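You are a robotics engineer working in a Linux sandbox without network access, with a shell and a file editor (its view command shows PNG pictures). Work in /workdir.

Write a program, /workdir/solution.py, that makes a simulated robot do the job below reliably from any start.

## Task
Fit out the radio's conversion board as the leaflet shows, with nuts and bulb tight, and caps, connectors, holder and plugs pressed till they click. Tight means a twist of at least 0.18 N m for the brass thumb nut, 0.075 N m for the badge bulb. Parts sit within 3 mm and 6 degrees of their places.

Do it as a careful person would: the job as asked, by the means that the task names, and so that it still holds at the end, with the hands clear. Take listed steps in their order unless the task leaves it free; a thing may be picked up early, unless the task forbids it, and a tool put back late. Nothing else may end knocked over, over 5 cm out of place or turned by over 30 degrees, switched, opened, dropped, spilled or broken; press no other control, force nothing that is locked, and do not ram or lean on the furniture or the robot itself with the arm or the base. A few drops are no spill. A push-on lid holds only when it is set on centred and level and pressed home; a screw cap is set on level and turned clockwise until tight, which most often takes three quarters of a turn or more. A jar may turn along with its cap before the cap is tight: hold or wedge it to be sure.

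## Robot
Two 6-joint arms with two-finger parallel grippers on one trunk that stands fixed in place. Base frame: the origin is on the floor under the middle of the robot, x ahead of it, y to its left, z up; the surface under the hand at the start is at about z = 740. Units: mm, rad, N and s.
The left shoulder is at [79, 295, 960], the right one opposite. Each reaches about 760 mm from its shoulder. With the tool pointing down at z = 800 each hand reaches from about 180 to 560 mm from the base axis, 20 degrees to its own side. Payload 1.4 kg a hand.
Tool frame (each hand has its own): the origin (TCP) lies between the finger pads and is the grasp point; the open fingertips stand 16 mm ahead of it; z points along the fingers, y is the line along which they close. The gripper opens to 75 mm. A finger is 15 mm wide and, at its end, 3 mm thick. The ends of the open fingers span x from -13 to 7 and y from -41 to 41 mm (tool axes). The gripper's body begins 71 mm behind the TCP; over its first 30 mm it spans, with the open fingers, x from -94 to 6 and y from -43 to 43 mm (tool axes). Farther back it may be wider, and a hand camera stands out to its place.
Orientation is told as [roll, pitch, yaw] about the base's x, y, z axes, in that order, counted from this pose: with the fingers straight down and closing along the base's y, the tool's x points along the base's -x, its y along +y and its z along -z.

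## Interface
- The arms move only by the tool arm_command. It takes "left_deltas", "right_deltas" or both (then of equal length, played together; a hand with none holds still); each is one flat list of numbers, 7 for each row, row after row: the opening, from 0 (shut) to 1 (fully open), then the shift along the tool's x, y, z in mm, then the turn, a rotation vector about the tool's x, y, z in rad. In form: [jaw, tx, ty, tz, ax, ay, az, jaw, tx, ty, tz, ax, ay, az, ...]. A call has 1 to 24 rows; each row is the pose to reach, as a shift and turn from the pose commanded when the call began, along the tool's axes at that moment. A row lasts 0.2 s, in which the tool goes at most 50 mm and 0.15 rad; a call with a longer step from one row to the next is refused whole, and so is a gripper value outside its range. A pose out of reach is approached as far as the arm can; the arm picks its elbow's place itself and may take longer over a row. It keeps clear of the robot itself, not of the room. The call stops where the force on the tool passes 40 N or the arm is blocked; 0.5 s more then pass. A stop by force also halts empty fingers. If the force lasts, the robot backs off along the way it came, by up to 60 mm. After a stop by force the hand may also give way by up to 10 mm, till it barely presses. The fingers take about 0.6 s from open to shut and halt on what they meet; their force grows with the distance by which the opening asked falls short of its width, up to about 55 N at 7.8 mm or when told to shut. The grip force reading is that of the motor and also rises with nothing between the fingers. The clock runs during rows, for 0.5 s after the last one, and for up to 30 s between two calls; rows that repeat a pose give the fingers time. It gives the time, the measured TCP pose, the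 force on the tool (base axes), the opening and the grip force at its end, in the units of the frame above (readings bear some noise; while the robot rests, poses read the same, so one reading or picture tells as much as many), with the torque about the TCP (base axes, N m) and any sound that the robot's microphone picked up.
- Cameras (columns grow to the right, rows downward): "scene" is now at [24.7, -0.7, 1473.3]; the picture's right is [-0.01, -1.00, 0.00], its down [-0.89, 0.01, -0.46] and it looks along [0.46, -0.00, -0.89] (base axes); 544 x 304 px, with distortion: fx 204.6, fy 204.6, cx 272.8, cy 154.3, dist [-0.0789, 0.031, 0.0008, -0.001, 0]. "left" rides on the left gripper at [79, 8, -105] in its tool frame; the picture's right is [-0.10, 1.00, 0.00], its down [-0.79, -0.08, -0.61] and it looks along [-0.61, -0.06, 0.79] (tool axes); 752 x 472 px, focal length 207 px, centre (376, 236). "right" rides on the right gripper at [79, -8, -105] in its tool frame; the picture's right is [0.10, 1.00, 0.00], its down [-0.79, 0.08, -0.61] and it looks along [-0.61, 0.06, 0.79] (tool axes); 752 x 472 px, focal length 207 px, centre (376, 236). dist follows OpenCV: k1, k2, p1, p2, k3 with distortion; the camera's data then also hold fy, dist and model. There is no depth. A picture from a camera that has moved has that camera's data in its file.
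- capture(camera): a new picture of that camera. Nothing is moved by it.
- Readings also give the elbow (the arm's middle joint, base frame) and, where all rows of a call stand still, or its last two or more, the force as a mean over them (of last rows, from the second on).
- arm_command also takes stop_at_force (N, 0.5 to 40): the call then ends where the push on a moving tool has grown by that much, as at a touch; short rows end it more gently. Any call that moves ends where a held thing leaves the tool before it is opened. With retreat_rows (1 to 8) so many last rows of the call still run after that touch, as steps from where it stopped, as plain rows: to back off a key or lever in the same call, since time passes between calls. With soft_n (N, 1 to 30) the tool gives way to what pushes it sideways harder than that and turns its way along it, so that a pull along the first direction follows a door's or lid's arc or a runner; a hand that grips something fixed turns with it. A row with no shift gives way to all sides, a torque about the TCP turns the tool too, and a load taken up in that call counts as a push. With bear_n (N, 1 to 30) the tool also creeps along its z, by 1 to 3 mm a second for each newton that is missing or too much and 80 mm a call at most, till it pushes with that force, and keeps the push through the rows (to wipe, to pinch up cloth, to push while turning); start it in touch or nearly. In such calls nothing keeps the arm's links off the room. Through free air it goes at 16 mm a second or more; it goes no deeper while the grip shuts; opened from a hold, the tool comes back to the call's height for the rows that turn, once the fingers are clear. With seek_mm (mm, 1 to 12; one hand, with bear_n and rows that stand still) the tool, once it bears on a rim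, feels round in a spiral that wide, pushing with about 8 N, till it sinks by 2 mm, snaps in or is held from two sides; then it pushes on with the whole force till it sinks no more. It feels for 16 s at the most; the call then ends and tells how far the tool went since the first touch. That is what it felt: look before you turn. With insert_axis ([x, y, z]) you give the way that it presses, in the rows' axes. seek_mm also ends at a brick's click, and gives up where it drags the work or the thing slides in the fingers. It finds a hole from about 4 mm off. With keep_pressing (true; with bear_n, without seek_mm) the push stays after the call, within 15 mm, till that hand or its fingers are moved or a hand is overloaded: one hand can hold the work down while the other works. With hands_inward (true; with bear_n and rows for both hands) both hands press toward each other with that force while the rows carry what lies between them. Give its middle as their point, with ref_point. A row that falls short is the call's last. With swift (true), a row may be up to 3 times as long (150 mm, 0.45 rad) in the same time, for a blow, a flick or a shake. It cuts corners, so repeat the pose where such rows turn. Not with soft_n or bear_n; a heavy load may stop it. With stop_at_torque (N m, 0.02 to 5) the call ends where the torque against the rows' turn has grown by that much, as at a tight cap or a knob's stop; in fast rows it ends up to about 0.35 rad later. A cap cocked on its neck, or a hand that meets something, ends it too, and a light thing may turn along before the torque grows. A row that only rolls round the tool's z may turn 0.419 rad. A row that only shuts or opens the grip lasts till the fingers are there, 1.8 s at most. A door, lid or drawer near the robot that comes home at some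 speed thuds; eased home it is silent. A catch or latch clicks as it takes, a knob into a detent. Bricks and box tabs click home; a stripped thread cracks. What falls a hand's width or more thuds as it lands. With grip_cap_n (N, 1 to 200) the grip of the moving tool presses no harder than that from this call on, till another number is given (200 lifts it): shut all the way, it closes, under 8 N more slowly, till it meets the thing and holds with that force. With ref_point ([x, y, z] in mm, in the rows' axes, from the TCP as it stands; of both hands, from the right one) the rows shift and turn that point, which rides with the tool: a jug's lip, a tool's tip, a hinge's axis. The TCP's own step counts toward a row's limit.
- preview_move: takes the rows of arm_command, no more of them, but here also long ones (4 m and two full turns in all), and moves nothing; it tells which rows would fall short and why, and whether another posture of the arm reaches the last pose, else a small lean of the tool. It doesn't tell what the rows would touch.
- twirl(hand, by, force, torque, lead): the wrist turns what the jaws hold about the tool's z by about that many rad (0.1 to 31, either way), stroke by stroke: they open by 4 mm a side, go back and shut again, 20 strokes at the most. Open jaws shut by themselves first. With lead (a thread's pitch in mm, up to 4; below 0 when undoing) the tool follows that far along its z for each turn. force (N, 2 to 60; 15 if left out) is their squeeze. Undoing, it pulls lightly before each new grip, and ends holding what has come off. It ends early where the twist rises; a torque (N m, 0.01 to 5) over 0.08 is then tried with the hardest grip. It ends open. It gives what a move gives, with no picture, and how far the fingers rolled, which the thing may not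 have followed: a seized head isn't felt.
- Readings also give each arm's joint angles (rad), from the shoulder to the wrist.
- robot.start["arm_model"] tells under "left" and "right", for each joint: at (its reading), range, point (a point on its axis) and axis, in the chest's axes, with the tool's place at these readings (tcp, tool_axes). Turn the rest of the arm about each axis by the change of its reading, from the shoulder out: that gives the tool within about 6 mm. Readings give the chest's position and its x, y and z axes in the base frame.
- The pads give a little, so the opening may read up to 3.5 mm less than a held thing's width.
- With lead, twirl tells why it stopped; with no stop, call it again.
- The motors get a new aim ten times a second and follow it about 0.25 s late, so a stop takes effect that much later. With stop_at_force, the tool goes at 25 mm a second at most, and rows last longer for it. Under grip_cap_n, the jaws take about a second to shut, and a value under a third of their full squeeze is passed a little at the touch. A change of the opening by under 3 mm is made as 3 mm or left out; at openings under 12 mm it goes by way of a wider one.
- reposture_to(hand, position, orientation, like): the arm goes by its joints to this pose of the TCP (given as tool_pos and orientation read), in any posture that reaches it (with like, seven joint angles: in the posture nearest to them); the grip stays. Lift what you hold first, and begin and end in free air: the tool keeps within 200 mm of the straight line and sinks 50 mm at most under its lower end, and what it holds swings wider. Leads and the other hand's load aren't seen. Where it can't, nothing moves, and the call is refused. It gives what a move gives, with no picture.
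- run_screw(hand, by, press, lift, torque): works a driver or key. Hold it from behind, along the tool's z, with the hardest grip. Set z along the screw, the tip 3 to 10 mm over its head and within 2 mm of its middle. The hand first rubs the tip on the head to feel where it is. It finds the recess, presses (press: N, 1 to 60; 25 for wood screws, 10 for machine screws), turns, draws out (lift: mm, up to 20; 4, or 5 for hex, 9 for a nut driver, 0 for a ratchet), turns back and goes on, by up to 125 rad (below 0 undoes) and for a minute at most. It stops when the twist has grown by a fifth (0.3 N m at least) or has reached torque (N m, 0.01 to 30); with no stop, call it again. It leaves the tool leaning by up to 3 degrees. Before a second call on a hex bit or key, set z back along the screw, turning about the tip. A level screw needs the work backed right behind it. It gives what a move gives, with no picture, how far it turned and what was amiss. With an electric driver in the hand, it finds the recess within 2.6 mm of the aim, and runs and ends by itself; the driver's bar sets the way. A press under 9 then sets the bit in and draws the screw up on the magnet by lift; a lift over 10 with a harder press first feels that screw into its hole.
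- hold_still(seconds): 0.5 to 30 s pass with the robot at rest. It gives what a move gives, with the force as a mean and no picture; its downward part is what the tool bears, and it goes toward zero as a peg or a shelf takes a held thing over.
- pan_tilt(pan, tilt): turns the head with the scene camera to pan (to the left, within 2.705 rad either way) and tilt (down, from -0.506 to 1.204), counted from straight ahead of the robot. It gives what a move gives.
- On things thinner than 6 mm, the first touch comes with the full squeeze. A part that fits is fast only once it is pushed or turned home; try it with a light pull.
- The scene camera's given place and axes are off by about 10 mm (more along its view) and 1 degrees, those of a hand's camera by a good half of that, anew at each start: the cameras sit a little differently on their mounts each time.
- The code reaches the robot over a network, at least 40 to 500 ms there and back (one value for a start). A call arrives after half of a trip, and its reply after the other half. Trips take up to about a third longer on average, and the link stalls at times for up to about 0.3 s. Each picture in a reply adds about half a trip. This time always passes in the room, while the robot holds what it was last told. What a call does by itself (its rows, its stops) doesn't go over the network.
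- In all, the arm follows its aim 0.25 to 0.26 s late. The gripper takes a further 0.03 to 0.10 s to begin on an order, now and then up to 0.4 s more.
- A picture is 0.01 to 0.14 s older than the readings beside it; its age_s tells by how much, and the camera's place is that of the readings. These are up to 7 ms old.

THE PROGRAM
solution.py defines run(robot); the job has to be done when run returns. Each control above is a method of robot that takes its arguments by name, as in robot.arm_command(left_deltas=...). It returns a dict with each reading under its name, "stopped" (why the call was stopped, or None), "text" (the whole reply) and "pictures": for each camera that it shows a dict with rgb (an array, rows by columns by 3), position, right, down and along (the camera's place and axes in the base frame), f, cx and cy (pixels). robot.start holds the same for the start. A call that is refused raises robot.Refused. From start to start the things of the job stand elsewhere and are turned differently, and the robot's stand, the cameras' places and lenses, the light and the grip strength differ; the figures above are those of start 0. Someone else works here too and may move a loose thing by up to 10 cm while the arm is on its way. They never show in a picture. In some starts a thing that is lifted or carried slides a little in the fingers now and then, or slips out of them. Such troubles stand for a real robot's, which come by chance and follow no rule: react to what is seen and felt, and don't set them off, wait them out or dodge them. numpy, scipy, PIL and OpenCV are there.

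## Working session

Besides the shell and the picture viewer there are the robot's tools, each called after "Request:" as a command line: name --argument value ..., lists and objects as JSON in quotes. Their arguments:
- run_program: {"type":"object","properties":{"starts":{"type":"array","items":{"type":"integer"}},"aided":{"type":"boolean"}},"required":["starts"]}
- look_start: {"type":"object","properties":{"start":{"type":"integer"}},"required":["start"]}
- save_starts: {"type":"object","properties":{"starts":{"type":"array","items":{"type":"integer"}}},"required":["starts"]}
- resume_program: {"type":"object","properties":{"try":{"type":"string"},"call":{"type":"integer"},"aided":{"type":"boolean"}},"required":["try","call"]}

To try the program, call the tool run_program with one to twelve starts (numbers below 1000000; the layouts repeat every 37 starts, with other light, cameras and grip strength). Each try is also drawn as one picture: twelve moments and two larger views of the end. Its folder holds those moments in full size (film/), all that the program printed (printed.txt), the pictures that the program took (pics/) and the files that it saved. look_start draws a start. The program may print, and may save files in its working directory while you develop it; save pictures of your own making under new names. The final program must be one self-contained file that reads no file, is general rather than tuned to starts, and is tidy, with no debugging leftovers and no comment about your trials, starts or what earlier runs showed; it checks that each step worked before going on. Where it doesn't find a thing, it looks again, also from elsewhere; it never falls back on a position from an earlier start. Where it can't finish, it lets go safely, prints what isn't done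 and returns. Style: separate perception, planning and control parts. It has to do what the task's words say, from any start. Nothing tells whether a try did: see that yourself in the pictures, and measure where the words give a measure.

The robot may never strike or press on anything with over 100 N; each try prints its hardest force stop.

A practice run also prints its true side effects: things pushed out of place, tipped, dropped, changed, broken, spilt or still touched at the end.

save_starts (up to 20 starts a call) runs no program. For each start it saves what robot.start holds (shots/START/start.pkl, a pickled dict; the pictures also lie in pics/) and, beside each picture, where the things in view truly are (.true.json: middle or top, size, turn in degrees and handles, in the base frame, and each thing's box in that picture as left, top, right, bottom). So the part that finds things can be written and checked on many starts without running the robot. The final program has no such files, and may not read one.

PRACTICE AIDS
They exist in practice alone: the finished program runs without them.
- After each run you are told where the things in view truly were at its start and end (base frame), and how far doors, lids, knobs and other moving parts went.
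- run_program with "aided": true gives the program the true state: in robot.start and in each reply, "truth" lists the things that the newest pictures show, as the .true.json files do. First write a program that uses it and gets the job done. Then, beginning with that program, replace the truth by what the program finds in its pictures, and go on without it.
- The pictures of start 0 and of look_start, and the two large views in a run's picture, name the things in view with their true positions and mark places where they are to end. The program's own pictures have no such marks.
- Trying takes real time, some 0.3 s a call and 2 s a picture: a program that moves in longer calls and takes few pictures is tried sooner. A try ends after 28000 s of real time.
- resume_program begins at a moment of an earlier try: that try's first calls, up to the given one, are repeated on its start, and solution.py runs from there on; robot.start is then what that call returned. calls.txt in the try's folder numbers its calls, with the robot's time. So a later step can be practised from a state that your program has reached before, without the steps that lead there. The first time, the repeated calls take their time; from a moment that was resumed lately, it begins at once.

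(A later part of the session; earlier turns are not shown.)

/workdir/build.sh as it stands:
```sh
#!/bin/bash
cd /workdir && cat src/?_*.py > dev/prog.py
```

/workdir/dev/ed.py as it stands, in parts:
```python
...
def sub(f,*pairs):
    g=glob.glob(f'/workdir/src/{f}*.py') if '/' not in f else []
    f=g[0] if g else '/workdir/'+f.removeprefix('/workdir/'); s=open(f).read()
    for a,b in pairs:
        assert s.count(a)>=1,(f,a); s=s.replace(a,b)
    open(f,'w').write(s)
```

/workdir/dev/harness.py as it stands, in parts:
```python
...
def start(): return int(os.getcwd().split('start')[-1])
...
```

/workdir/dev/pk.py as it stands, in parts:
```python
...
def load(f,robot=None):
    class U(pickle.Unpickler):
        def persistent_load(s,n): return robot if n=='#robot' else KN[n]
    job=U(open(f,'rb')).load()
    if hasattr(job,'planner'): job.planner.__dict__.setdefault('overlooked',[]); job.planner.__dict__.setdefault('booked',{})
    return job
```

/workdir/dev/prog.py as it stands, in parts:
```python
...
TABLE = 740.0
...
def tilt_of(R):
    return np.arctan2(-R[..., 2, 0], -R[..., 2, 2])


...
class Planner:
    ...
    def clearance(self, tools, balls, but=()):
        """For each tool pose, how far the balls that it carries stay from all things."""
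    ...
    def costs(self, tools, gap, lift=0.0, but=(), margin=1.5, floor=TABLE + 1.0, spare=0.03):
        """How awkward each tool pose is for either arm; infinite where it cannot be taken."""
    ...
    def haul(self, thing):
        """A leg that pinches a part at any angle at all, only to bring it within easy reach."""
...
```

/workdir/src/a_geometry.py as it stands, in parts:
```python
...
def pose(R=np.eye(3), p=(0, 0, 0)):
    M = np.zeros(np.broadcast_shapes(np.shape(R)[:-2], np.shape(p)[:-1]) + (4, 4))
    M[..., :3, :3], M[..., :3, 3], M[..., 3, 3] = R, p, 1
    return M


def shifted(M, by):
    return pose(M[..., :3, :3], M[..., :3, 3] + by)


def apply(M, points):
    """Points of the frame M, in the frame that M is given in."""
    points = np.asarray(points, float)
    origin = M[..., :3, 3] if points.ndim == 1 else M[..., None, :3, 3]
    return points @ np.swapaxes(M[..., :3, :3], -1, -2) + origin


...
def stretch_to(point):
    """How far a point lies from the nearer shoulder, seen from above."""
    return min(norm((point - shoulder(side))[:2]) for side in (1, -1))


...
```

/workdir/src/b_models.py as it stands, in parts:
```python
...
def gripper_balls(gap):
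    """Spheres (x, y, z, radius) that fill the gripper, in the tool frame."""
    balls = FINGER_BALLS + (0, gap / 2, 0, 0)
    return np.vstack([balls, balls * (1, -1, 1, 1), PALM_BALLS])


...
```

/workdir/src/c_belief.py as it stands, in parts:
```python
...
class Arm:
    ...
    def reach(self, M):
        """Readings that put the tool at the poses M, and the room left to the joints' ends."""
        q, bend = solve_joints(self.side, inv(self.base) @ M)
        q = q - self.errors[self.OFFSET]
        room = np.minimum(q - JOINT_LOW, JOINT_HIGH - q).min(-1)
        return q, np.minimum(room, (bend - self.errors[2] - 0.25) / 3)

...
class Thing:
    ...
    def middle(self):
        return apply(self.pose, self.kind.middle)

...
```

```bash
cd /workdir; cat src/a_geometry.py | sed -n 60,135p; grep -n "def gripper_balls" -A32 src/*.py; grep -n "^CAP\b\|^CAP =\|^SPACER =" -A8 src/b_models.py; grep -n "PAD_POINTS =" -B3 -A3 src/*.py; ls dev/*.py
```

```text
    return points @ np.swapaxes(M[..., :3, :3], -1, -2) + origin


def twist(x, centre=np.zeros(3)):
    R = Rotation.from_rotvec(x[3:]).as_matrix()
    return pose(R, x[:3] + centre - R @ centre)


def untwist(M, centre=np.zeros(3)):
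    return np.r_[apply(M, centre) - centre, Rotation.from_matrix(M[:3, :3]).as_rotvec()]


def adjoint(M):
    """Takes small twists of the frame M to the frame that M is given in."""
    R = M[:3, :3]
    return np.block([[R, np.cross(M[:3, 3], R.T).T], [np.zeros((3, 3)), R]])


def tool_axes(yaw, tilt):
    """Fingers closing level; a positive tilt points them outward along the yaw."""
    return rot("z", yaw) @ rot("y", -np.asarray(tilt, float)) @ FINGERS_DOWN


def unit(v):
    return v / (norm(v, axis=-1, keepdims=True) + 1e-12)


# Nominal kinematics; side is 1 for the left arm and -1 for its mirror image.
JOINT_LOW = np.array([-2.583, -1.535, 0.035, -1.535, 0.035, -2.059])
JOINT_HIGH = np.array([3.019, 2.059, 3.054, 1.535, 3.106, 2.059])
UPPER_ARM, FOREARM, WRIST_LINK = 264.0, np.array([245.0, 0.0, 60.0]), 74.0
WRIST_TO_TCP = np.array([44.0, 0.0, 166.3])


def shoulder(side):
    return np.array([60.0, 300.0 * side, 960.0])


def stretch_to(point):
    """How far a point lies from the nearer shoulder, seen from above."""
    return min(norm((point - shoulder(side))[:2]) for side in (1, -1))


def chain(side, q):
    """Tool pose, and a point on and the direction of each joint's axis."""
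    R1 = rot("z", -side * q[0])
    R2 = R1 @ rot("y", q[1])
    R3 = R2 @ rot("y", q[2] - np.pi / 2)
    R4 = R3 @ rot("y", q[3] - np.pi / 2)
    R5 = R4 @ rot("x", side * (q[4] - np.pi / 2))
    R6 = R5 @ rot("z", side * q[5]) @ FINGERS_DOWN
    points = np.cumsum([shoulder(side), 20 * R1[:, 0], UPPER_ARM * R2[:, 2], R3 @ FOREARM,
                        -WRIST_LINK * R4[:, 2], np.zeros(3)], axis=0)
    axes = np.array([-side * UP, *[R1[:, 1]] * 3, side * R4[:, 0], side * R5[:, 2]])
    return pose(R6, points[5] + R6 @ WRIST_TO_TCP), points, axes


def solve_joints(side, M):
    """Joint angles for tool poses, and the elbow's bend (negative out of reach)."""
    R = M[..., :3, :3]
    x, y, z = np.moveaxis(M[..., :3, 3] - R @ WRIST_TO_TCP - shoulder(side), -1, 0)
    bearing = np.arctan2(y, x)
    Q = rot("z", -bearing) @ R @ FINGERS_DOWN
    pitch = np.arctan2(Q[..., 0, 2], Q[..., 2, 2])
    out, up = np.hypot(x, y) - 20 + WRIST_LINK * np.sin(pitch), z + WRIST_LINK * np.cos(pitch)
    fore = norm(FOREARM)
    cosine = (out ** 2 + up ** 2 - UPPER_ARM ** 2 - fore ** 2) / (2 * UPPER_ARM * fore)
    bend = np.arccos(np.clip(cosine, -1, 1))
    lift = np.arctan2(out, up) - np.arctan2(fore * np.sin(bend), UPPER_ARM + fore * np.cos(bend))
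    elbow = bend + np.arctan2(FOREARM[2], FOREARM[0])
    q = np.stack([-side * bearing, lift, elbow, pitch + np.pi - lift - elbow,
                  np.pi / 2 + side * np.arcsin(np.clip(-Q[..., 1, 2], -1, 1)),
                  side * np.arctan2(Q[..., 1, 0], Q[..., 1, 1])], -1)
    return q, np.where(cosine > 1, 1 - cosine, bend)


src/b_models.py:180:def gripper_balls(gap):
src/b_models.py-181-    """Spheres (x, y, z, radius) that fill the gripper, in the tool frame."""
src/b_models.py-182-    balls = FINGER_BALLS + (0, gap / 2, 0, 0)
src/b_models.py-183-    return np.vstack([balls, balls * (1, -1, 1, 1), PALM_BALLS])
src/b_models.py-184-
src/b_models.py-185-
src/b_models.py-186-def gripper_bodies(tool, gap):
src/b_models.py-187-    return [(PALM_SOLIDS, tool)] + [(solids, tool @ pose(p=(0, side * gap / 2, 0)))
src/b_models.py-188-                                    for side, solids in FINGER_SOLIDS.items()]
src/b_models.py-189-
src/b_models.py-190-
src/b_models.py-191-@dataclass(frozen=True)
src/b_models.py-192-class Grip:
src/b_models.py-193-    """Where a part is held: the fingers close along its "x" or "y" over `point`,
src/b_models.py-194-    which then lies `depth` ahead of the TCP."""
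src/b_models.py-195-    axis: str
src/b_models.py-196-    width: float
src/b_models.py-197-    point: tuple
src/b_models.py-198-    depth: float
src/b_models.py-199-    cost: float = 0.0
src/b_models.py-200-
src/b_models.py-201-
src/b_models.py-202-@dataclass(frozen=True)
src/b_models.py-203-class Thread:
src/b_models.py-204-    """How a part is screwed home."""
src/b_models.py-205-    pitch: float
src/b_models.py-206-    squeeze: float
src/b_models.py-207-    tight: float    # the twist that counts as tight, with a margin
src/b_models.py-208-    limit: float    # the rise of the twist at which a stroke is stopped
src/b_models.py-209-    push: float     # on the last turn, so that what the part is screwed into doesn't turn along
src/b_models.py-210-
src/b_models.py-211-
src/b_models.py-212-UPRIGHT, UPSIDE_DOWN, ON_SIDE, ON_BACK = np.eye(3), rot("x", np.pi), rot("y", np.pi / 2), rot("x", -np.pi / 2)
282:SPACER = Kind("spacer", [
283-    rod((0, 0), 6, 0, 14, WHITE), *[hole((0, 0), 2.3, z, (90, 85, 75)) for z in (0, 14)]],
284-    (WHITE, CREAM), count=4, rests=(UPRIGHT, ON_SIDE), turns=0, grips=(Grip("y", 12, (0, 0, 8), 9),),
285-    entry=26, self_righting=25 * DEG)
286-AMP = Kind("amplifier", [
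287-    block((0, 0), (110, 76), 0, PCB, RED), *[hole(xy, 2.45, PCB, MAT) for xy in AMP_HOLES],
288-    block((0, 9), (38, 26), PCB, 23, (16, 14, 12)), block((46, 0), (15.4, 28.5), PCB, 2.1, BLUE),
289-    rod(JACK_AT, 7, PCB, 13, BLACK), hole(JACK_AT, 3.5, 13, (8, 6, 6)),
290-    *[s for xy in SOCKETS_AT for s in fence(xy, (15.6, 10.6), 2.25, PCB, 8.8, GREEN, 1, shade=0.6)],
--
293:CAP = Kind("cap", [
294-    *lathe([(0, 5.9), (13.1, 5.9), (15, 4)], BLACK, shade=0.6), hole((0, 0), 2.7, 0, (22, 20, 18))],
295-    (BLACK,), count=4, rests=(ON_SIDE, UPRIGHT, UPSIDE_DOWN), turns=0, grips=(Grip("y", 12, (0, 0, 7.5), 9.5),),
296-    squeeze=55, entry=10.4, stop=1.5, clicks=True, self_righting=25 * DEG)
297-TERMINAL = Kind("terminal block", [
298-    block((0, 0), (15.2, 10.2), 0, 7, GREEN), block((0, 0), (17, 13), 7, 22, GREEN),
299-    *[block((x, y), (4, 0.1), 10, 15, (35, 50, 25)) for x in (-4, 4) for y in (-6.5, 6.5)],
300-    *[hole((x, 0), 2.5, 22, STEEL) for x in (-4, 4)]],
301-    (GREEN,), count=2, rests=(ON_BACK, UPRIGHT, ON_SIDE, UPSIDE_DOWN), turns=2,
src/b_models.py-146-# One finger by levels along the tool's z: (z, rear edge, thickness); the front edge is at x = 6.
src/b_models.py-147-FINGER = np.array([(15.4, -4.7, 3.2), (0, -17.4, 5.7), (-8, -22.6, 7), (-40, -43.5, 19.7), (-62, -90, 23)])
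src/b_models.py-148-FINGER_FRONT, FULL_GAP = 6.0, 75.0
src/b_models.py:149:PAD_POINTS = np.array([(x, 0, z) for x in (-4, 0, 2.5, 4.5) for z in (4, 8, 11, 13.5)])    # between the pads
src/b_models.py-150-
src/b_models.py-151-
src/b_models.py-152-def finger(side, gap):
dev/ar.py
dev/bb.py
dev/bm.py
dev/bt.py
dev/c1.py
dev/c10.py
dev/c11.py
dev/c12.py
dev/c13.py
dev/c14.py
dev/c15.py
dev/c16.py
dev/c17.py
dev/c18.py
dev/c19.py
dev/c2.py
dev/c20.py
dev/c21.py
dev/c22.py
dev/c23.py
dev/c24.py
dev/c25.py
dev/c26.py
dev/c27.py
dev/c28.py
dev/c3.py
dev/c30.py
dev/c31.py
dev/c32.py
dev/c33.py
dev/c34.py
dev/c35.py
dev/c36.py
dev/c37.py
dev/c38.py
dev/c39.py
dev/c4.py
dev/c40.py
dev/c41.py
dev/c42.py
dev/c43.py
dev/c5.py
dev/c6.py
dev/c7.py
dev/c8.py
dev/c9.py
dev/cf.py
dev/cr.py
dev/cr2.py
dev/cr3.py
dev/cz.py
dev/dims.py
dev/e1.py
dev/e50.py
dev/e51.py
dev/e52.py
dev/ed.py
dev/h1.py
dev/h2.py
dev/h3.py
dev/h4.py
dev/harness.py
dev/kin.py
dev/lo.py
dev/m1.py
dev/mp.py
dev/p1.py
dev/p2.py
dev/p3.py
dev/p4.py
dev/p5.py
dev/p6.py
dev/p7.py
dev/pc.py
dev/pk.py
dev/pr.py
dev/prog.py
dev/ps.py
dev/pz.py
dev/q1.py
dev/q2.py
dev/q3.py
dev/q4.py
dev/rs.py
dev/sc.py
dev/sd.py
dev/sv.py
dev/sw.py
dev/sx.py
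dev/sy.py
dev/sz.py
dev/t1.py
dev/t10.py
dev/t11.py
dev/t12.py
dev/t13.py
dev/t14.py
dev/t15.py
dev/t2.py
dev/t3.py
dev/t4.py
dev/t5.py
dev/t6.py
dev/t7.py
dev/t8.py
dev/t9.py
dev/t_rests.py
dev/tr.py
dev/u1.py
dev/u2.py
dev/u3.py
dev/u4.py
dev/u5.py
dev/vis.py
dev/vw.py
dev/w1.py
dev/w10.py
dev/w11.py
dev/w12.py
dev/w13.py
dev/w14.py
dev/w15.py
dev/w16.py
dev/w17.py
dev/w2.py
dev/w3.py
dev/w4.py
dev/w5.py
dev/w6.py
dev/w7.py
dev/w8.py
dev/w9.py
dev/x1.py
dev/x2.py
dev/x3.py
dev/x4.py
dev/x5.py
dev/y1.py
dev/y2.py
dev/y3.py
dev/y4.py
dev/y5.py
dev/y6.py
dev/y7.py
dev/z1.py
dev/z2.py
dev/z3.py
dev/z4.py
```

```bash
cd /workdir; cat dev/harness.py; grep -n "LEG drag\|askew" runs/0{52,58,60}_*/log.txt | cut -c1-190 | grep -v "plug\|power" | head -70
```

```text
"""dev wrapper: logging, checkpoints"""
import sys,os,time,pickle,inspect
sys.path.insert(0,'/workdir/dev')
import prog,pk
from prog import *
np.set_printoptions(precision=2,suppress=True,linewidth=200)
LOG=open('log.txt','w',buffering=1)
def log(*a): print(*a,file=LOG)
class Rob:
    IS_ROBOT=1
    def __init__(s,robot,n=0): s.r=robot; s.n=n; s.start=robot.start; s.Refused=robot.Refused; s.last=robot.start; s.recs=[]
    def __getattr__(s,name):
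        def f(**kw):
            who=[fr.function for fr in inspect.stack(0)[1:11] if fr.function not in('_send','w','run','f','follow','trace','attempt','_listen','act')]
            try: r=getattr(s.r,name)(**kw)
            except s.Refused as e: s.n+=1; log(s.n,name,'REFUSED',e); raise
            s.n+=1; s.last=r; h='left' if 'left_deltas' in kw or kw.get('hand')=='left' else 'right'
            if name in('arm_command','twirl'):
                extra=[l for l in r['text'].split('\n') if not l.startswith(('left_','right_','chest','head','clock','left joints','right joints'))]
                log(s.n,f"{r['clock']:.0f}s",h[0],'<'.join(who[:3]),len(kw.get(h+'_deltas',[]))//7,np.array(r[h+'_tool_pos']),'F',np.array(r.get(h+'_mean force',r[h+'_force'])),'M',np.array(r[h+'_moment']),'gap',r[h+'_finger_gap'],r[h+'_grip_force'],*extra)
            else: log(s.n,name,kw,'<'.join(who[1:4]))
            if 'truth' in r: s.truth=r['truth']
            return r
        return f
def wrap(cls,name,after):
    g=getattr(cls,name)
    def w(*a,**k):
        r=g(*a,**k); after(r,*a,**k); return r
    setattr(cls,name,w)
D=np.array([1,1,1,1/DEG,1/DEG,1/DEG])
_ms=Scene.measure
def measure(sc,v,t,*a,**k):
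    f,ad=_ms(sc,v,t,*a,**k); fs=[fr.function for fr in inspect.stack(0)[1:4]]
    if not f or 'survey' in fs[:2] or '_settle' in fs or fs[1]=='track_around': return f,ad
    log('      fit',t.kind.name,f.count,f'{f.share:.2f} {f.surprise:.0f}',(f.move*D).round(1))
    def adopt():
        if fs[0]=='track_held' and a and a[0][2]: log('      SLID'); STAT.append('~')
        return ad()
    return f,adopt
Scene.measure=measure
def _look(v,h):
    v.n=h.robot.n; h.robot.view=v
    os.makedirs('st',exist_ok=True)
    pickle.dump(dict(cam=v.camera,arm=h.arm.name,tool=h.arm.pose,gap=h.arm.gap,things=[(t.kind.name,t.pose,isinstance(t.parent,Arm)) for t in h.scene.things],f=v.f,c=v.centre),open(f'st/{v.n}.pkl','wb'))
    cv2.imwrite(f'st/{v.n}.jpg',(np.exp(v.log)-20).clip(0,255).astype('u1')[...,::-1],[cv2.IMWRITE_JPEG_QUALITY,97,cv2.IMWRITE_JPEG_SAMPLING_FACTOR,cv2.IMWRITE_JPEG_SAMPLING_FACTOR_444])
wrap(Hand,'look',_look)
def desc(T): return f'yaw {np.arctan2(-T[0,1],T[1,1])/DEG:.0f} tilt {tilt_of(T)/DEG:.0f}'
def _leg(l,j,f,t,*a,**k):
    if isinstance(l,tuple): l,ps=l; STAT.append(f'ROOM{len(ps)}'); log('  ROOM',[(p.kind.name,p.middle.round()) for p in ps])
    if l.width is None: STAT.append('H'); return log('  LEG',t.kind.name,t.middle.round(),l.arm.name,desc(l.start@l.grasp),'askew',l.gap,'lean %.2f'%(l.start@l.grasp)[2,1],'axis',l.grasp[:3,1].round(2))
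    log('  LEG',t.kind.name,t.middle.round(),l.arm.name,desc(l.start@l.grasp),'->',desc(l.end@l.grasp),'final lean %.2f'%l.lean[2,1] if l.lean is not None else l.end[:3,3].round(),'width',l.width)
wrap(Job,'plan',_leg)
wrap(Planner,'lead_in',lambda r,*a: r and (log('   LEAD IN'),STAT.append('^')))
def ck(job,rob): pk.save(job,f'ck{rob.n}.pkl'); log('CHECKPOINT',rob.n)
def resume(robot,path):
    rob=Rob(robot,int(path.split('ck')[-1].split('.')[0])); return pk.load('/workdir/runs/'+path,rob),rob


CUR=[None]
def where(place,th): return untwist(inv(aligned(th.kind,place.pose,th.pose))@th.pose)*D
def _wh(r,h,*a,**k):
    p=CUR[0]
    if p is not None and h.held is not None and h.held.kind is p.kind and norm(h.held.pose[:3,3]-p.pose[:3,3])<45: log('      at',where(p,h.held).round(1))
wrap(Hand,'_send',_wh)
wrap(Fitter,'_sight',lambda r,f,h,p: log('      seen',where(p,h.held).round(1),'slid',(untwist(h.held.local@h.leg.grasp,h.held.local[:3,3])*D)[[0,2,4]].round(1),'sd',np.sqrt(np.linalg.eigvalsh(h.held.doubt(p.host,h.held.pose[:3,3])[:2,:2])).round(1),tru(f.robot,f.scene,h.held)))
KEY={'spacer':'spacer','amplifier':'amplifier','cap':'cap','terminal block':'terminal','power supply':'supply','clamp bar':'bar','thumb nut':'nut','plug':'plug','lever connector':'lever','lamp holder':'holder','bulb':'bulb'}
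def tru(rob,sc,th):
    T=getattr(rob,'__dict__').get('truth')
    if not T: return ''
    T=T if isinstance(T,list) else T.get('things',[])
    for b in T:
        if b['name']=='conversion board': rob.tb=b
    b=rob.__dict__.get('tb'); c=[t for t in T if KEY[th.kind.name] in t['name']]
    if not b or not c: return 'truth -'
    B=pose(rot('z',b['yaw']*DEG),(*b['centre'][:2],740)); mine=inv(sc.board.pose)@th.pose; W=B@mine; m=apply(W,th.kind.middle)
    t=min(c,key=lambda t:norm(t['centre']-m)); dy=(t['yaw']-np.arctan2(W[1,0],W[0,0])/DEG+90)%180-90
    return f"TRUE-err {((t['centre']-m)@B[:3,:3]).round(1)} tilt {t['tilt']} ({np.arccos(min(W[2,2],1))/DEG:.0f})"+(f' dyaw {dy:.0f}' if th.kind.turns else '')
wrap(RimSearch,'missed',lambda r,s,at: (log('   MISSED',at,'next',s.aim),STAT.append('m')))
wrap(Job,'confirm',lambda r,j,p: log('   RESTS',where(p,p.part),tru(j.fitter.robot,j.scene,p.part)))
wrap(Planner,'stroke',lambda r,*a: log('  STROKE',r[0].name,len(r[1]),desc(a[2]@r[1][0])))
wrap(Fitter,'screw',lambda r,f,p,n: (log('   SCREWED',r,round(p.turns,2)),STAT.append(f'{p.turns:.2f}')))
wrap(Fitter,'press_home',lambda r,f,p,*a: (log('   POKED',r),STAT.append(f'poke{r:d}')))
wrap(Fitter,'lay',lambda *a: STAT.append('l'))
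wrap(Fitter,'drag',lambda r,f,t,*a: (STAT.append('D'),log('   DRAGGED',t.known,t.middle.round())))
wrap(Fitter,'cord_by',lambda r,f,t: (r and STAT.append('CORD'),log('   CORD',r)))
wrap(Planner,'drag',lambda r,p,t: r and log('  LEG drag',t.middle.round(),r[0].name,(apply(r[1],(0,0,15))-t.middle).round(),'tilt',(np.arccos(-r[1][2,2])/DEG).round(),'room',r[0].reach(r[1])[1]))
wrap(Fitter,'search',lambda *a: STAT.append('s'))
_rv=Fitter.review
def review(f,things):
    def g():
        for t in things:
            if not t.inspected: STAT.append('r'); log('   REVIEW',t.kind.name,t.middle.round())
            yield t
    return _rv(f,g())
Fitter.review=review
STAT=[]; SUM=open('sum.txt','w',buffering=1)
_att=Job.attempt
def attempt(job,action,*args):
    rob=job.fitter.robot; p=args[0] if args and isinstance(args[0],Place) else None; CUR[0]=p; name=action.__name__+(f' {job.places.index(p)} {p.kind.name}' if p else ' '+args[0].name if args else ''); n0=rob.n; STAT.clear()
    log('STEP',name)
    def act(*a):
        try: return action(*a)
        except Trouble as t: log('   TROUBLE',t); STAT.append(f'[{rob.n}: {str(t)[:70]}]'); raise
    try: return _att(job,act,*args)
    finally:
        if rob.n>n0: print(name,n0,*STAT,file=SUM); ck(job,rob)
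Job.attempt=attempt
def start(): return int(os.getcwd().split('start')[-1])
def do(job,which,first=True):
    try:
        if first: job.attempt(job.fitter.find_board); job.attempt(job.fitter.explore); print('missing',[k.name for k in job.scene.missing()],file=SUM)
        if first=='g':
            job.attempt(job.complete)
            for action,*p in job.steps():
                if action==job.gather:
                    with suppress(Trouble): job.attempt(action,*p)
        dep={4:[0,1,2,3],5:[4],6:[4],7:[4],8:[4],9:[4],10:[4],12:[11],13:[12],14:[12],15:[4,11],19:[18]}; bad=set()
        for action,*p in job.steps():
            if not p or action==job.gather: continue
            if action==job.clear_lane:
                if 11 in which and not job.places[11].part:
                    with suppress(Trouble): job.attempt(action,*p)
                continue
            p=p[0]; i=job.places.index(p)
            if action==job.clear_cord:
                if 11 in which and 11 not in bad and not job.places[12].part:
                    with suppress(Trouble): job.attempt(action,p)
                continue
            if i in bad or bad&set(dep.get(i,[])): bad.add(i); continue
            if i in which and not (p.done and not p.kind.thread):
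                try: job.attempt(action,p)
                except Trouble as t: print('FAILED',i,t); print('FAILED',i,file=SUM); bad.add(i)
    except Trouble as t: print('stopped',t)
    for h in job.fitter.hands.values(): job.fitter.park(h)
    print('cpu',round(time.process_time()),'calls',job.fitter.robot.n,'left',[i for i,p in enumerate(job.places) if not p.done and i in which],file=SUM)

_path=Planner.path
def path(pl,arm,target,balls):
    try: return _path(pl,arm,target,balls)
    except Trouble:
        n=len([f for f in os.listdir('.') if f.startswith('nopath')]); pk.save((pl,arm,target,balls),f'nopath{n}.pkl'); log('   NOPATH',n,desc(target),target[:3,3]); raise
Planner.path=path
_ls=Scene.label_shows
def label_shows(view,t):
    st=cv2.morphologyEx(view.log[...,1],cv2.MORPH_TOPHAT,np.ones((9,9),'u1')); f=silhouette(view,[([LABEL],t.pose)],0); r=_ls(view,t)
    log('   LABEL',r,t.pose[:3,2],f.sum(),[(st[f]>th).mean().round(3) for th in (.2,.25,.35)]); STAT.append(f'LAB{r:d}'); return r
Scene.label_shows=staticmethod(label_shows)
def resume_at(robot,path,n,lost=()):
    """state of an older checkpoint, arms as they stand now"""
    job,rob=resume(robot,path); rob.n=n
    for h in job.fitter.hands.values():
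        h.arm.moved_to(h.arm.told_pose(robot.start),np.zeros(3)); h.arm.gap=robot.start[h.arm.name+'_finger_gap']; h.aim=h.told; h.parked=h.arm.pose[2,3]>950
    for t in job.scene.parts:
        if t.kind in lost and t.loose: t.forget()
    return job,rob
runs/052_start259/log.txt:71:  LEG terminal block [612. -39. 746.] right yaw 50 tilt 38 askew 51.0 lean 0.00 axis [ 0.05 -0.    1.  ]
runs/052_start259/log.txt:901:  LEG thumb nut [414. 285. 747.] left yaw -100 tilt -0 askew 48.75 lean -0.00 axis [ 0.98 -0.19  0.  ]
runs/052_start261/log.txt:56:  LEG lever connector [564. 298. 747.] left yaw 20 tilt 20 askew 44.25 lean 0.00 axis [0.01 1.   0.  ]
runs/052_start261/log.txt:86:  LEG thumb nut [641. 124. 747.] left yaw -30 tilt 36 askew 48.75 lean 0.00 axis [0.51 0.86 0.  ]
runs/052_start261/log.txt:951:  LEG clamp bar [429. 298. 746.] left yaw -10 tilt 0 askew 45.75 lean -0.00 axis [ 1.   -0.01 -0.  ]
runs/052_start263/log.txt:89:  LEG thumb nut [702. 192. 747.] left yaw -50 tilt 52 askew 40.0 lean 0.00 axis [0.77 0.64 0.  ]
runs/052_start264/log.txt:72:  LEG cap [ 653. -305.  746.] right yaw 5 tilt 34 askew 38.25 lean -0.00 axis [0.   0.02 1.  ]
runs/052_start264/log.txt:914:  LEG clamp bar [552. 194. 746.] left yaw 15 tilt 20 askew 45.75 lean 0.00 axis [1.   0.03 0.  ]
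runs/052_start264/log.txt:940:  LEG thumb nut [515. 247. 747.] left yaw -115 tilt 0 askew 48.75 lean -0.00 axis [ 0.92 -0.39  0.  ]
runs/052_start264/log.txt:963:  LEG lever connector [414. 283. 747.] left yaw -30 tilt 10 askew 44.25 lean 0.00 axis [ 0.04  1.   -0.  ]
runs/052_start264/log.txt:987:  LEG lever connector [424. 221. 747.] left yaw -70 tilt 10 askew 44.25 lean 0.00 axis [-0.04 -1.    0.  ]
runs/052_start264/log.txt:2662:  LEG lamp holder [337.  -5. 753.] right yaw 50 tilt 10 askew 75.0 lean -0.00 axis [ 0.   -0.75  0.67]
runs/052_start265/log.txt:63:  LEG terminal block [ 691. -170.  746.] right yaw 25 tilt 50 askew 51.0 lean 0.00 axis [-0.02  0.   -1.  ]
runs/052_start265/log.txt:101:  LEG cap [ 678. -262.  746.] right yaw -10 tilt 44 askew 38.25 lean 0.00 axis [-0.    0.02 -1.  ]
runs/052_start266/log.txt:60:  LEG lamp holder [580. 226. 753.] left yaw -5 tilt 30 askew 48.75 lean 0.00 axis [-0.    1.   -0.04]
runs/052_start266/log.txt:87:  LEG thumb nut [481. 214. 747.] left yaw 90 tilt -0 askew 48.75 lean 0.00 axis [-1.   -0.01 -0.  ]
runs/052_start266/log.txt:115:  LEG cap [ 590. -139.  746.] right yaw 30 tilt 30 askew 38.25 lean -0.00 axis [ 0.   -0.02  1.  ]
runs/052_start266/log.txt:366:  LEG drag [ 773. -200.  751.] right [22.  4.  7.] tilt 65.0 room 0.10511550145493191
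runs/052_start266/log.txt:413:  LEG amplifier [ 736. -208.  751.] right yaw 34 tilt 52 askew 57.5 lean -0.09 axis [ 0.99 -0.11 -0.09]
runs/052_start266/log.txt:1048:  LEG lever connector [486. 403. 747.] left yaw -85 tilt -10 askew 44.25 lean -0.00 axis [ 0.01 -1.   -0.  ]
runs/052_start266/log.txt:1070:  LEG lever connector [442. 316. 747.] left yaw 45 tilt 10 askew 44.25 lean -0.00 axis [-0.01  1.   -0.  ]
runs/052_start267/log.txt:61:  LEG thumb nut [622. 212. 747.] left yaw -10 tilt 34 askew 48.75 lean -0.00 axis [ 0.18  0.98 -0.  ]
runs/052_start267/log.txt:919:  LEG lever connector [476. 225. 747.] left yaw 40 tilt 10 askew 44.25 lean -0.00 axis [-0.03  1.    0.  ]
runs/052_start267/log.txt:946:  LEG bulb [503. 303. 751.] left yaw -110 tilt -0 askew 46.05 lean -0.00 axis [ 0. -1.  0.]
runs/052_start268/log.txt:60:  LEG thumb nut [545. 214. 747.] left yaw 100 tilt -10 askew 48.75 lean 0.00 axis [-0.99 -0.16  0.  ]
runs/052_start268/log.txt:90:  LEG cap [ 693. -193.  746.] right yaw 25 tilt 48 askew 38.25 lean -0.00 axis [-0.    0.18 -0.98]
runs/052_start268/log.txt:674:  LEG cap [ 638. -265.  746.] right yaw 5 tilt 34 askew 38.25 lean 0.00 axis [-0.   -0.01 -1.  ]
runs/052_start268/log.txt:1012:  LEG thumb nut [455. 255. 748.] left yaw 90 tilt 0 askew 48.75 lean 0.00 axis [-1. -0.  0.]
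runs/052_start268/log.txt:1038:  LEG lever connector [543. 282. 747.] left yaw -45 tilt 10 askew 44.25 lean 0.00 axis [-0.02 -1.    0.  ]
runs/052_start269/log.txt:117:  LEG cap [ 660. -139.  746.] right yaw 35 tilt 44 askew 38.25 lean 0.00 axis [-0.    0.03 -1.  ]
runs/052_start269/log.txt:960:  LEG lamp holder [427. 226. 753.] left yaw -35 tilt -0 askew 48.75 lean -0.00 axis [-0.   -1.   -0.02]
runs/052_start270/log.txt:64:  LEG drag [ 756. -108.  746.] right [13. 12.  1.] tilt 58.0 room 0.06895666571913733
runs/052_start270/log.txt:78:  LEG cap [ 722. -124.  746.] right yaw 0 tilt 50 askew 38.25 lean -0.00 axis [ 0.   -1.    0.03]
runs/052_start270/log.txt:982:  LEG clamp bar [510. 358. 746.] left yaw 30 tilt 10 askew 45.75 lean 0.00 axis [ 1.   -0.01  0.  ]
runs/052_start271/log.txt:89:  LEG lamp holder [311. 155. 753.] left yaw -55 tilt -0 askew 48.75 lean -0.00 axis [-0.    1.   -0.01]
runs/052_start271/log.txt:114:  LEG thumb nut [188.  70. 748.] left yaw -15 tilt -20 askew 48.75 lean 0.00 axis [ 0.27  0.96 -0.  ]
runs/052_start271/log.txt:139:  LEG terminal block [199.  20. 747.] left yaw 10 tilt -20 askew 39.0 lean 0.00 axis [-0.95  0.    0.31]
runs/052_start271/log.txt:937:  LEG lever connector [518. 251. 747.] left yaw 50 tilt 10 askew 44.25 lean 0.00 axis [0.02 1.   0.  ]
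runs/052_start292/log.txt:112:  LEG cap [ 614. -192.  746.] right yaw 5 tilt 30 askew 38.25 lean 0.00 axis [ 0.   -0.03  1.  ]
runs/052_start292/log.txt:996:  LEG clamp bar [481. 264. 746.] left yaw 90 tilt 0 askew 45.75 lean -0.00 axis [-1.    0.02 -0.  ]
runs/052_start292/log.txt:1020:  LEG thumb nut [526. 319. 747.] left yaw 110 tilt 0 askew 48.75 lean -0.00 axis [-0.94 -0.34 -0.  ]
runs/052_start292/log.txt:1044:  LEG lever connector [616. 180. 747.] left yaw -30 tilt 30 askew 54.5 lean -0.00 axis [1.   0.01 0.  ]
runs/052_start292/log.txt:1070:  LEG lamp holder [412. 248. 753.] left yaw 5 tilt 0 askew 48.75 lean -0.00 axis [ 0.   -1.    0.04]
runs/058_start273/log.txt:922:  LEG clamp bar [483. 288. 746.] left yaw 65 tilt -0 askew 45.75 lean 0.00 axis [ 1.    0.02 -0.  ]
runs/058_start273/log.txt:948:  LEG lever connector [692. 358. 747.] left yaw 15 tilt 44 askew 44.25 lean -0.00 axis [0.01 1.   0.  ]
runs/058_start275/log.txt:62:  LEG cap [ 664. -338.  746.] right yaw -15 tilt 36 askew 38.25 lean -0.00 axis [0.   0.06 1.  ]
runs/058_start275/log.txt:2318:  LEG bulb [391.  28. 751.] left yaw -145 tilt 0 askew 46.05 lean -0.00 axis [-0.   -0.96 -0.27]
runs/058_start276/log.txt:84:  LEG clamp bar [552. 346. 746.] left yaw -35 tilt 20 askew 45.75 lean 0.00 axis [ 1.   -0.01  0.  ]
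runs/058_start276/log.txt:609:  LEG cap [ 710. -170.  746.] right yaw 5 tilt 50 askew 38.25 lean -0.00 axis [ 0.   -1.    0.05]
runs/058_start277/log.txt:115:  LEG cap [ 670. -449.  746.] right yaw 0 tilt 44 askew 38.25 lean -0.00 axis [-0.    0.57 -0.82]
runs/058_start277/log.txt:125:  LEG cap [ 664. -534.  746.] right yaw -25 tilt 46 askew 38.25 lean 0.00 axis [-0.  0. -1.]
runs/058_start277/log.txt:1013:  LEG clamp bar [518.  83. 746.] left yaw -140 tilt -10 askew 45.75 lean -0.00 axis [-1.    0.02 -0.  ]
runs/058_start277/log.txt:1042:  LEG thumb nut [429.  47. 747.] left yaw 70 tilt 0 askew 48.75 lean -0.00 axis [-0.95  0.32  0.  ]
runs/058_start278/log.txt:60:  LEG lever connector [476. 276. 747.] left yaw 40 tilt 10 askew 44.25 lean -0.00 axis [-0.03  1.   -0.  ]
runs/058_start278/log.txt:89:  LEG lamp holder [652. 204. 753.] left yaw 35 tilt 42 askew 57.5 lean -0.00 axis [-0.   -0.95 -0.31]
runs/058_start278/log.txt:121:  LEG terminal block [650.   7. 746.] right yaw 30 tilt 48 askew 39.0 lean 0.00 axis [ 0.91 -0.    0.42]
runs/058_start278/log.txt:148:  LEG cap [ 632. -177.  746.] right yaw 25 tilt 34 askew 38.25 lean -0.00 axis [ 0.   -0.03  1.  ]
runs/058_start278/log.txt:175:  LEG cap [631. -91. 746.] right yaw 5 tilt 42 askew 38.25 lean 0.00 axis [0.   0.15 0.99]
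runs/058_start278/log.txt:203:  LEG cap [ 598. -240.  746.] right yaw 15 tilt 30 askew 38.25 lean 0.00 axis [0.   0.03 1.  ]
runs/058_start278/log.txt:1080:  LEG bulb [541. 305. 751.] left yaw 90 tilt 0 askew 46.05 lean 0.00 axis [-0. -1. -0.]
runs/058_start279/log.txt:128:  LEG drag [ 754. -176.  747.] right [14.  2.  2.] tilt 60.0 room 0.13061086460069837
runs/058_start279/log.txt:931:  LEG thumb nut [566. 304. 747.] left yaw 0 tilt 20 askew 48.75 lean -0.00 axis [-0.01  1.   -0.  ]
runs/058_start279/log.txt:958:  LEG lever connector [511. 292. 747.] left yaw -25 tilt 10 askew 44.25 lean -0.00 axis [ 0. -1.  0.]
runs/058_start280/log.txt:1010:  LEG lever connector [500. 345. 747.] left yaw -45 tilt 10 askew 44.25 lean 0.00 axis [-0.03 -1.   -0.  ]
runs/058_start281/log.txt:64:  LEG cap [647. 112. 746.] left yaw -0 tilt 40 askew 38.25 lean -0.00 axis [-0.   -0.01 -1.  ]
runs/058_start281/log.txt:96:  LEG cap [649.  45. 746.] left yaw -20 tilt 42 askew 38.25 lean -0.00 axis [-0.    0.5  -0.87]
runs/058_start281/log.txt:977:  LEG thumb nut [441. 336. 747.] left yaw -95 tilt -0 askew 48.75 lean -0.00 axis [ 0.99 -0.16  0.  ]
runs/058_start282/log.txt:63:  LEG lever connector [663. 136. 747.] left yaw -15 tilt 40 askew 54.5 lean -0.00 axis [ 0.92 -0.4   0.  ]
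runs/058_start282/log.txt:93:  LEG lamp holder [668. -70. 753.] right yaw 25 tilt 50 askew 75.0 lean -0.00 axis [-0.    0.67 -0.75]
runs/058_start282/log.txt:957:  LEG lever connector [476. 209. 747.] left yaw 60 tilt 10 askew 44.25 lean -0.00 axis [ 0.02  1.   -0.  ]
```

```bash
cd /workdir; for d in runs/*; do n=${d##*start}; if [ $((n % 37)) = 15 ]; then echo $d $(ls $d | grep -c ck) $(grep -h "gather cap\|fit [5-8] cap" $d/sum.txt 2>/dev/null | cut -c1-150 | tr '\n' '|') $(tail -n 1 $d/printed.txt | cut -c1-80); fi; done; grep -h "LEG drag\|DRAGGED\|LEG cap.*askew" runs/0[345]*_start{15,52,89,126,163,200,237}/log.txt 2>/dev/null | cut -c1-150; sed -n 146,184p src/b_models.py
```

```text
runs/031_start15 4
runs/032_start15 4
runs/036_start15 7 gather cap 42 [42: the cap is out of reach] [44: the cap is out of reach] [46: the cap is out of reach] [48: the cap is out of reach] [50: the cap is |
runs/038_start126 30 gather cap 35 D [52: the cap has rolled away]|fit 5 cap 163 l ~ poke1|fit 6 cap 220 D [239: the cap has rolled away] l|fit 7 cap 289 l|fit 8 cap 335 s D [354: the cap has rolled away] s D [379: the cap has rolled away] s [403: the cap is not where it was] s [417: the cap is not where |
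runs/039_start163 30 gather cap 86 D [105: the cap has rolled away] D H [126: the cap is not where it was]|fit 5 cap 230 l|fit 6 cap 272 l|fit 7 cap 313 l|fit 8 cap 356 s H [367: the cap is not where it was] s H [385: the cap is not where it was] s H [401: the cap is not where it was] s H l l|
runs/048_start237 0 The board is fitted out.
runs/060_start274 31 gather cap 81 D D H [127: the cap is not held right]|fit 5 cap 251 l|fit 6 cap 300 l|fit 7 cap 344 l|fit 8 cap 392 s [404: the cap is out of reach] [413: the cap is out of reach] [421: the cap is out of reach] [430: the cap is out of reach] [438: the | FAILED 8 the cap is out of reach
  LEG drag [706.  -5. 746.] right [ 7. -1.  2.] tilt 50.0 room 0.0182527780001918
   DRAGGED False [703.  -4. 746.]
  LEG drag [704.  -7. 746.] right [ 9. -1.  2.] tilt 50.0 room 0.03481009748617425
   DRAGGED False [704.  -7. 746.]
  LEG drag [705.  -7. 746.] right [ 9. -1.  2.] tilt 50.0 room 0.028036343152043175
   DRAGGED False [705.  -6. 746.]
  LEG drag [705.  -7. 746.] right [14. -2.  2.] tilt 50.0 room -0.006810216844378075
   DRAGGED False [704.  -7. 746.]
  LEG cap [674. -15. 746.] right yaw 17 tilt 43 askew 50.5 lean 0.34 axis [-0.34 -0.79 -0.52]
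  LEG cap [674. -15. 746.] right yaw 17 tilt 43 askew 50.5 lean 0.34 axis [-0.34 -0.79 -0.51]
  LEG drag [702. -12. 746.] right [ 9. -1.  1.] tilt 50.0 room 0.026614051320922667
   DRAGGED False [701. -11. 746.]
  LEG drag [687. -12. 746.] right [11.  9.  1.] tilt 55.0 room -0.00051693767283482
   DRAGGED True [676. -22. 746.]
  LEG cap [676. -22. 746.] right yaw 5 tilt 44 askew 26.0 lean 0.28 axis [-0.28 -0.92 -0.27]
  LEG cap [677. -23. 746.] right yaw 12 tilt 43 askew 50.5 lean 0.34 axis [-0.34 -0.93 -0.13]
  LEG cap [677. -22. 746.] right yaw 12 tilt 43 askew 50.5 lean 0.34 axis [-0.34 -0.94 -0.11]
  LEG cap [677. -22. 746.] right yaw 12 tilt 43 askew 50.5 lean 0.34 axis [-0.34 -0.94 -0.1 ]
  LEG cap [677. -22. 746.] right yaw 12 tilt 43 askew 50.5 lean 0.34 axis [-0.34 -0.93 -0.13]
# One finger by levels along the tool's z: (z, rear edge, thickness); the front edge is at x = 6.
FINGER = np.array([(15.4, -4.7, 3.2), (0, -17.4, 5.7), (-8, -22.6, 7), (-40, -43.5, 19.7), (-62, -90, 23)])
FINGER_FRONT, FULL_GAP = 6.0, 75.0
PAD_POINTS = np.array([(x, 0, z) for x in (-4, 0, 2.5, 4.5) for z in (4, 8, 11, 13.5)])    # between the pads


def finger(side, gap):
    return [Prism([(x, side * (gap / 2 + y), z) for z, rear, thick in FINGER[levels]
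                   for x in (FINGER_FRONT, rear) for y in (0, thick)], GREY, sharp=sharp, shade=0)
            for levels, sharp in ((slice(0, 3), True), (slice(2, 4), True), (slice(3, 5), False))]


FINGER_SOLIDS = {side: finger(side, 0) for side in (1, -1)}
PALM_SOLIDS = [block((-44, 0), (100, 90), -100, -62, GREY)]
CAMERA_AT = np.array([79.0, 0.0, -105.0])
TRUNK_FRONT, TRUNK_TOP, SHOULDER_RADIUS = 168.0, 868.0, 76.0     # with the margin that the arms keep


def _finger_balls():
    for z in (13.8, 11, 7.5, 4, 0, -5, -11, -18, -26, -35, -45, -55):
        rear, thick = (np.interp(-z, -FINGER[:, 0], FINGER[:, k]) for k in (1, 2))
        r = thick / 2
        for x in np.linspace(FINGER_FRONT - r, rear + r, int((FINGER_FRONT - rear) / thick) + 2):
            yield x, r, z, r


FINGER_BALLS = np.array(list(_finger_balls()))
PALM_BALLS = np.array(
    [(x, y, z, 10) for x in np.linspace(-85, -3, 6) for y in np.linspace(-36, 36, 5) for z in (-71, -92)]
    + [(-88, y, -68, 15) for y in np.linspace(-32, 32, 5)]
    + [(-44, 0, z, r) for z, r in ((-125, 36), (-165, 36), (-205, 40), (-240, 48))]
    + [(x, 0, -126, 13) for x in (10, 30, 50)] + [(86, y, -115, 21.5) for y in (-8, 8)])


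def gripper_balls(gap):
    """Spheres (x, y, z, radius) that fill the gripper, in the tool frame."""
    balls = FINGER_BALLS + (0, gap / 2, 0, 0)
    return np.vstack([balls, balls * (1, -1, 1, 1), PALM_BALLS])
```

```bash
cd /workdir/dev; cat > f1.py <<'E'
import sys,time; from prog import *; import pk
np.set_printoptions(precision=2,suppress=True,linewidth=200)
class R: IS_ROBOT=1
for ck in (81,129,392,467):
    job=pk.load(f'/workdir/runs/060_start274/ck{ck}.pkl',R()); sc,pl=job.scene,job.planner; pl.setbacks=[]
    B=sc.board.pose
    print(ck,'board',B[:3,3],np.arctan2(B[1,0],B[0,0])/DEG,'studs',apply(B,np.c_[STUDS_AT,[0,0]]))
    for t in sc.parts:
        if t.kind is CAP and t.middle[0]>640: print(t.known,t.middle,apply(inv(B),t.middle),t.pose[:3,2],stretch_to(t.middle))
print(BOARD.low,BOARD.high,STUDS_AT,STUD_TOP)
E
python f1.py
```

```text
81 board [566.51 -40.63 740.03] -87.93769165987558 studs [[650.84  20.94 740.03]
 [582.89  18.5  740.03]]
True [702.1   -9.85 745.83] [-25.88 136.62   5.8 ] [-0.95 -0.31  0.01] 704.6165923313936
129 board [566.01 -40.58 740.03] -87.83289652641612 studs [[650.24  21.15 740.04]
 [582.29  18.58 740.03]]
False [675.36   6.68 753.65] [-43.09 111.06  13.62] [-0.98 -0.21 -0.06] 681.6952878350959
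392 board [562.23 -44.46 740.  ] -89.64257648222811 studs [[648.37  14.58 740.01]
 [580.37  14.16 740.  ]]
False [675.97   5.98 753.67] [-49.73 114.05  13.66] [-0.97 -0.22 -0.06] 682.5465840640378
467 board [562.06 -43.76 740.07] -89.20317629552343 studs [[647.74  15.94 740.09]
 [579.75  14.99 740.08]]
True [675.14  -3.27 745.87] [-38.91 113.62   5.79] [ 1.    0.02 -0.01] 682.9656808689397
[-130.  -95.    3.] [130.  95.  75.] [array([-58.5,  86.5]), array([-58.5,  18.5])] 75.0
```

```bash
cd /workdir/dev; cat > f2.py <<'E'
import sys,time; from prog import *; import pk
np.set_printoptions(precision=2,suppress=True,linewidth=200)
class R: IS_ROBOT=1
job=pk.load('/workdir/runs/060_start274/ck81.pkl',R()); sc,pl=job.scene,job.planner; pl.setbacks=[]
t=[t for t in sc.parts if t.kind is CAP and t.middle[0]>690][0]; M0=t.pose.copy(); m0=t.middle.copy()
for x in (675,688):
  for y in (-3,-10,-25,-45,-70):
    t.local=shifted(M0,np.array([x,y,m0[2]])-m0)
    t0=time.time()
    try: l=pl.haul(t)
    except Trouble as e: print(x,y,e); continue
    T=l.start@l.grasp
    print(x,y,round(stretch_to(t.middle)),l.arm.name,'yaw %.0f tilt %.0f lean %.2f'%(np.arctan2(-T[0,1],T[1,1])/DEG,tilt_of(T)/DEG,T[2,1]),l.gap,'clear',[pl.clearance(T[None],gripper_balls(g),[t])[0].round(1) for g in np.linspace(l.gap,12,4)],'up',[pl.clearance(shifted(T,h*UP)[None],gripper_balls(l.gap),[t])[0].round(1) for h in (10,20,30)],'room',l.arm.reach(T)[1].round(3),round(time.time()-t0,1))
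E
python f2.py
```

```text
675 -3 683 left yaw -10 tilt 44 lean -0.28 38.25 clear [np.float64(-0.8), np.float64(-0.7), np.float64(-4.0), np.float64(-7.5)] up [np.float64(3.9), np.float64(3.9), np.float64(3.9)] room 0.024 2.9
675 -10 680 left yaw -10 tilt 44 lean -0.38 38.25 clear [np.float64(-1.9), np.float64(-3.9), np.float64(-6.3), np.float64(-8.8)] up [np.float64(-0.1), np.float64(-0.1), np.float64(-0.1)] room 0.041 1.7
675 -25 674 right yaw 5 tilt 44 lean 0.28 26.0 clear [np.float64(-0.9), np.float64(-0.8), np.float64(-0.8), np.float64(-0.8)] up [np.float64(5.1), np.float64(11.5), np.float64(18.2)] room 0.016 1.7
675 -45 666 right yaw 5 tilt 42 lean 0.29 26.0 clear [np.float64(-0.9), np.float64(-1.0), np.float64(-1.1), np.float64(-0.9)] up [np.float64(4.7), np.float64(11.5), np.float64(18.5)] room 0.029 1.3
675 -70 657 right yaw 11 tilt 43 lean 0.20 38.25 clear [np.float64(-0.6), np.float64(-0.6), np.float64(-0.6), np.float64(-0.6)] up [np.float64(5.9), np.float64(12.6), np.float64(19.3)] room 0.068 0.4
688 -3 695 left yaw -53 tilt 50 lean 0.25 26.0 clear [np.float64(-1.8), np.float64(-1.8), np.float64(-1.8), np.float64(-2.4)] up [np.float64(2.9), np.float64(3.9), np.float64(3.9)] room 0.05 0.9
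688 -10 692 right yaw -10 tilt 43 lean 0.50 26.0 clear [np.float64(-1.8), np.float64(-1.2), np.float64(-1.2), np.float64(-1.2)] up [np.float64(3.5), np.float64(7.0), np.float64(13.1)] room 0.044 1.1
688 -25 686 right yaw -17 tilt 43 lean 0.44 26.0 clear [np.float64(-1.4), np.float64(-1.2), np.float64(-1.2), np.float64(-1.2)] up [np.float64(5.9), np.float64(10.5), np.float64(16.1)] room 0.047 1.1
688 -45 678 right yaw -0 tilt 42 lean 0.39 38.25 clear [np.float64(-0.0), np.float64(-0.0), np.float64(-0.0), np.float64(-0.0)] up [np.float64(7.8), np.float64(14.5), np.float64(20.0)] room 0.025 0.9
688 -70 669 right yaw -8 tilt 43 lean 0.34 38.25 clear [np.float64(-1.0), np.float64(-1.0), np.float64(-1.0), np.float64(-1.0)] up [np.float64(7.8), np.float64(13.7), np.float64(20.0)] room 0.067 0.5
```

```bash
cd /workdir/dev; cat ed.py; python - <<'E'
import ed
ed.sub('f_p',("""            fits = lifted[good]
            cost = (self.costs(fits, gap, 25, [thing], -2, TABLE - 5.5, -0.03) + 2 * np.exp(-room[good] / 3) + gap / 100
""","""            for closing in ((gap + width) / 2, width):
                good[good] = self.clearance(lifted[good], gripper_balls(closing), [thing]) > -2
            fits = lifted[good]
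            cost = (self.costs(fits, gap, 25, [thing], -2, TABLE - 5.5, -0.03) + 2 * np.exp(-room[good] / 3) + gap / 100
"""))
E
cd .. ; ./build.sh; cd dev; sed -i 's/for x in (675,688):/for x in (668,675,682,690):/; s/for y in (-3,-10,-25,-45,-70):/for y in (45,30,15,5,-3,-10,-18):/' f2.py; python f2.py | sed 's/np.float64//g'
```

```text
import glob
def sub(f,*pairs):
    g=glob.glob(f'/workdir/src/{f}*.py') if '/' not in f else []
    f=g[0] if g else '/workdir/'+f.removeprefix('/workdir/'); s=open(f).read()
    for a,b in pairs:
        assert s.count(a)>=1,(f,a); s=s.replace(a,b)
    open(f,'w').write(s)
668 45 659 left yaw -15 tilt 44 lean -0.28 38.25 clear [(-1.8), (-1.4), (-1.7), (-1.8)] up [(2.5), (2.5), (2.5)] room 0.131 2.4
668 30 665 left yaw -23 tilt 45 lean -0.43 26.0 clear [(-1.9), (-1.5), (-1.2), (-1.6)] up [(-1.9), (-1.9), (-1.9)] room 0.088 2.1
668 15 the cap is out of reach
668 5 the cap is out of reach
668 -3 the cap is out of reach
668 -10 the cap is out of reach
668 -18 the cap is out of reach
675 45 666 left yaw -16 tilt 45 lean -0.20 38.25 clear [(-0.8), (0.1), (0.1), (0.7)] up [(0.9), (2.1), (2.2)] room 0.119 0.5
675 30 672 left yaw -32 tilt 50 lean -0.25 26.0 clear [(-1.5), (-0.8), (-0.5), (-0.2)] up [(1.1), (1.1), (1.1)] room 0.113 1.3
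675 15 678 left yaw -1 tilt 45 lean -0.20 38.25 clear [(-2.0), (-2.0), (-2.0), (-2.0)] up [(6.4), (13.2), (14.8)] room 0.047 1.0
675 5 682 left yaw -10 tilt 44 lean -0.28 38.25 clear [(-0.5), (-0.5), (-0.5), (-1.5)] up [(6.0), (10.7), (10.7)] room 0.049 1.0
675 -3 the cap is out of reach
675 -10 the cap is out of reach
675 -18 677 right yaw 5 tilt 44 lean 0.28 26.0 clear [(-0.9), (-0.5), (-0.5), (-0.5)] up [(4.8), (9.8), (16.9)] room -0.012 1.8
682 45 672 left yaw -31 tilt 50 lean -0.09 38.25 clear [(0.8), (1.6), (3.2), (4.4)] up [(2.0), (3.0), (4.9)] room 0.122 0.3
682 30 678 left yaw -32 tilt 49 lean -0.18 26.0 clear [(-0.0), (1.5), (1.5), (1.5)] up [(0.0), (0.7), (0.9)] room 0.071 0.9
682 15 684 left yaw 4 tilt 45 lean -0.20 38.25 clear [(-2.0), (-2.0), (-2.0), (-2.0)] up [(6.4), (13.3), (13.6)] room 0.018 1.5
682 5 688 left yaw -5 tilt 44 lean -0.28 38.25 clear [(-0.5), (-0.5), (-0.5), (-1.9)] up [(7.7), (10.9), (10.9)] room 0.03 1.2
682 -3 689 right yaw -10 tilt 43 lean 0.50 26.0 clear [(-2.0), (-1.5), (-1.2), (-1.2)] up [(4.8), (6.2), (7.5)] room 0.044 1.4
682 -10 686 right yaw -0 tilt 43 lean 0.50 26.0 clear [(-1.9), (-1.8), (-1.8), (-1.8)] up [(-0.6), (3.5), (10.3)] room 0.047 1.5
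682 -18 683 right yaw 0 tilt 44 lean 0.38 38.25 clear [(-1.9), (-1.9), (-1.9), (-1.9)] up [(1.2), (5.0), (11.3)] room 0.032 1.5
690 45 680 left yaw -35 tilt 50 lean 0.00 38.25 clear [(0.5), (3.2), (5.0), (7.0)] up [(1.8), (3.4), (6.2)] room 0.099 0.1
690 30 685 left yaw -36 tilt 50 lean -0.09 26.0 clear [(-0.1), (2.2), (4.5), (6.8)] up [(0.9), (1.0), (2.1)] room 0.048 0.7
690 15 691 left yaw 83 tilt -13 lean -0.61 26.0 clear [(-1.6), (-0.7), (-0.0), (0.8)] up [(-1.1), (-1.1), (-1.1)] room 0.044 1.3
690 5 696 left yaw -46 tilt 47 lean 0.32 26.0 clear [(-1.6), (-1.6), (-1.6), (-2.0)] up [(1.4), (3.9), (3.9)] room 0.043 1.2
690 -3 696 left yaw -52 tilt 50 lean 0.35 26.0 clear [(-2.0), (-0.8), (-0.8), (-1.3)] up [(1.7), (3.7), (5.9)] room 0.088 1.2
690 -10 694 right yaw -10 tilt 43 lean 0.50 26.0 clear [(-1.2), (-1.2), (-1.2), (-1.2)] up [(2.2), (5.9), (12.2)] room 0.031 1.2
690 -18 690 right yaw -15 tilt 43 lean 0.50 26.0 clear [(-1.8), (-1.2), (-1.2), (-1.2)] up [(6.1), (9.3), (15.1)] room 0.058 1.2
```

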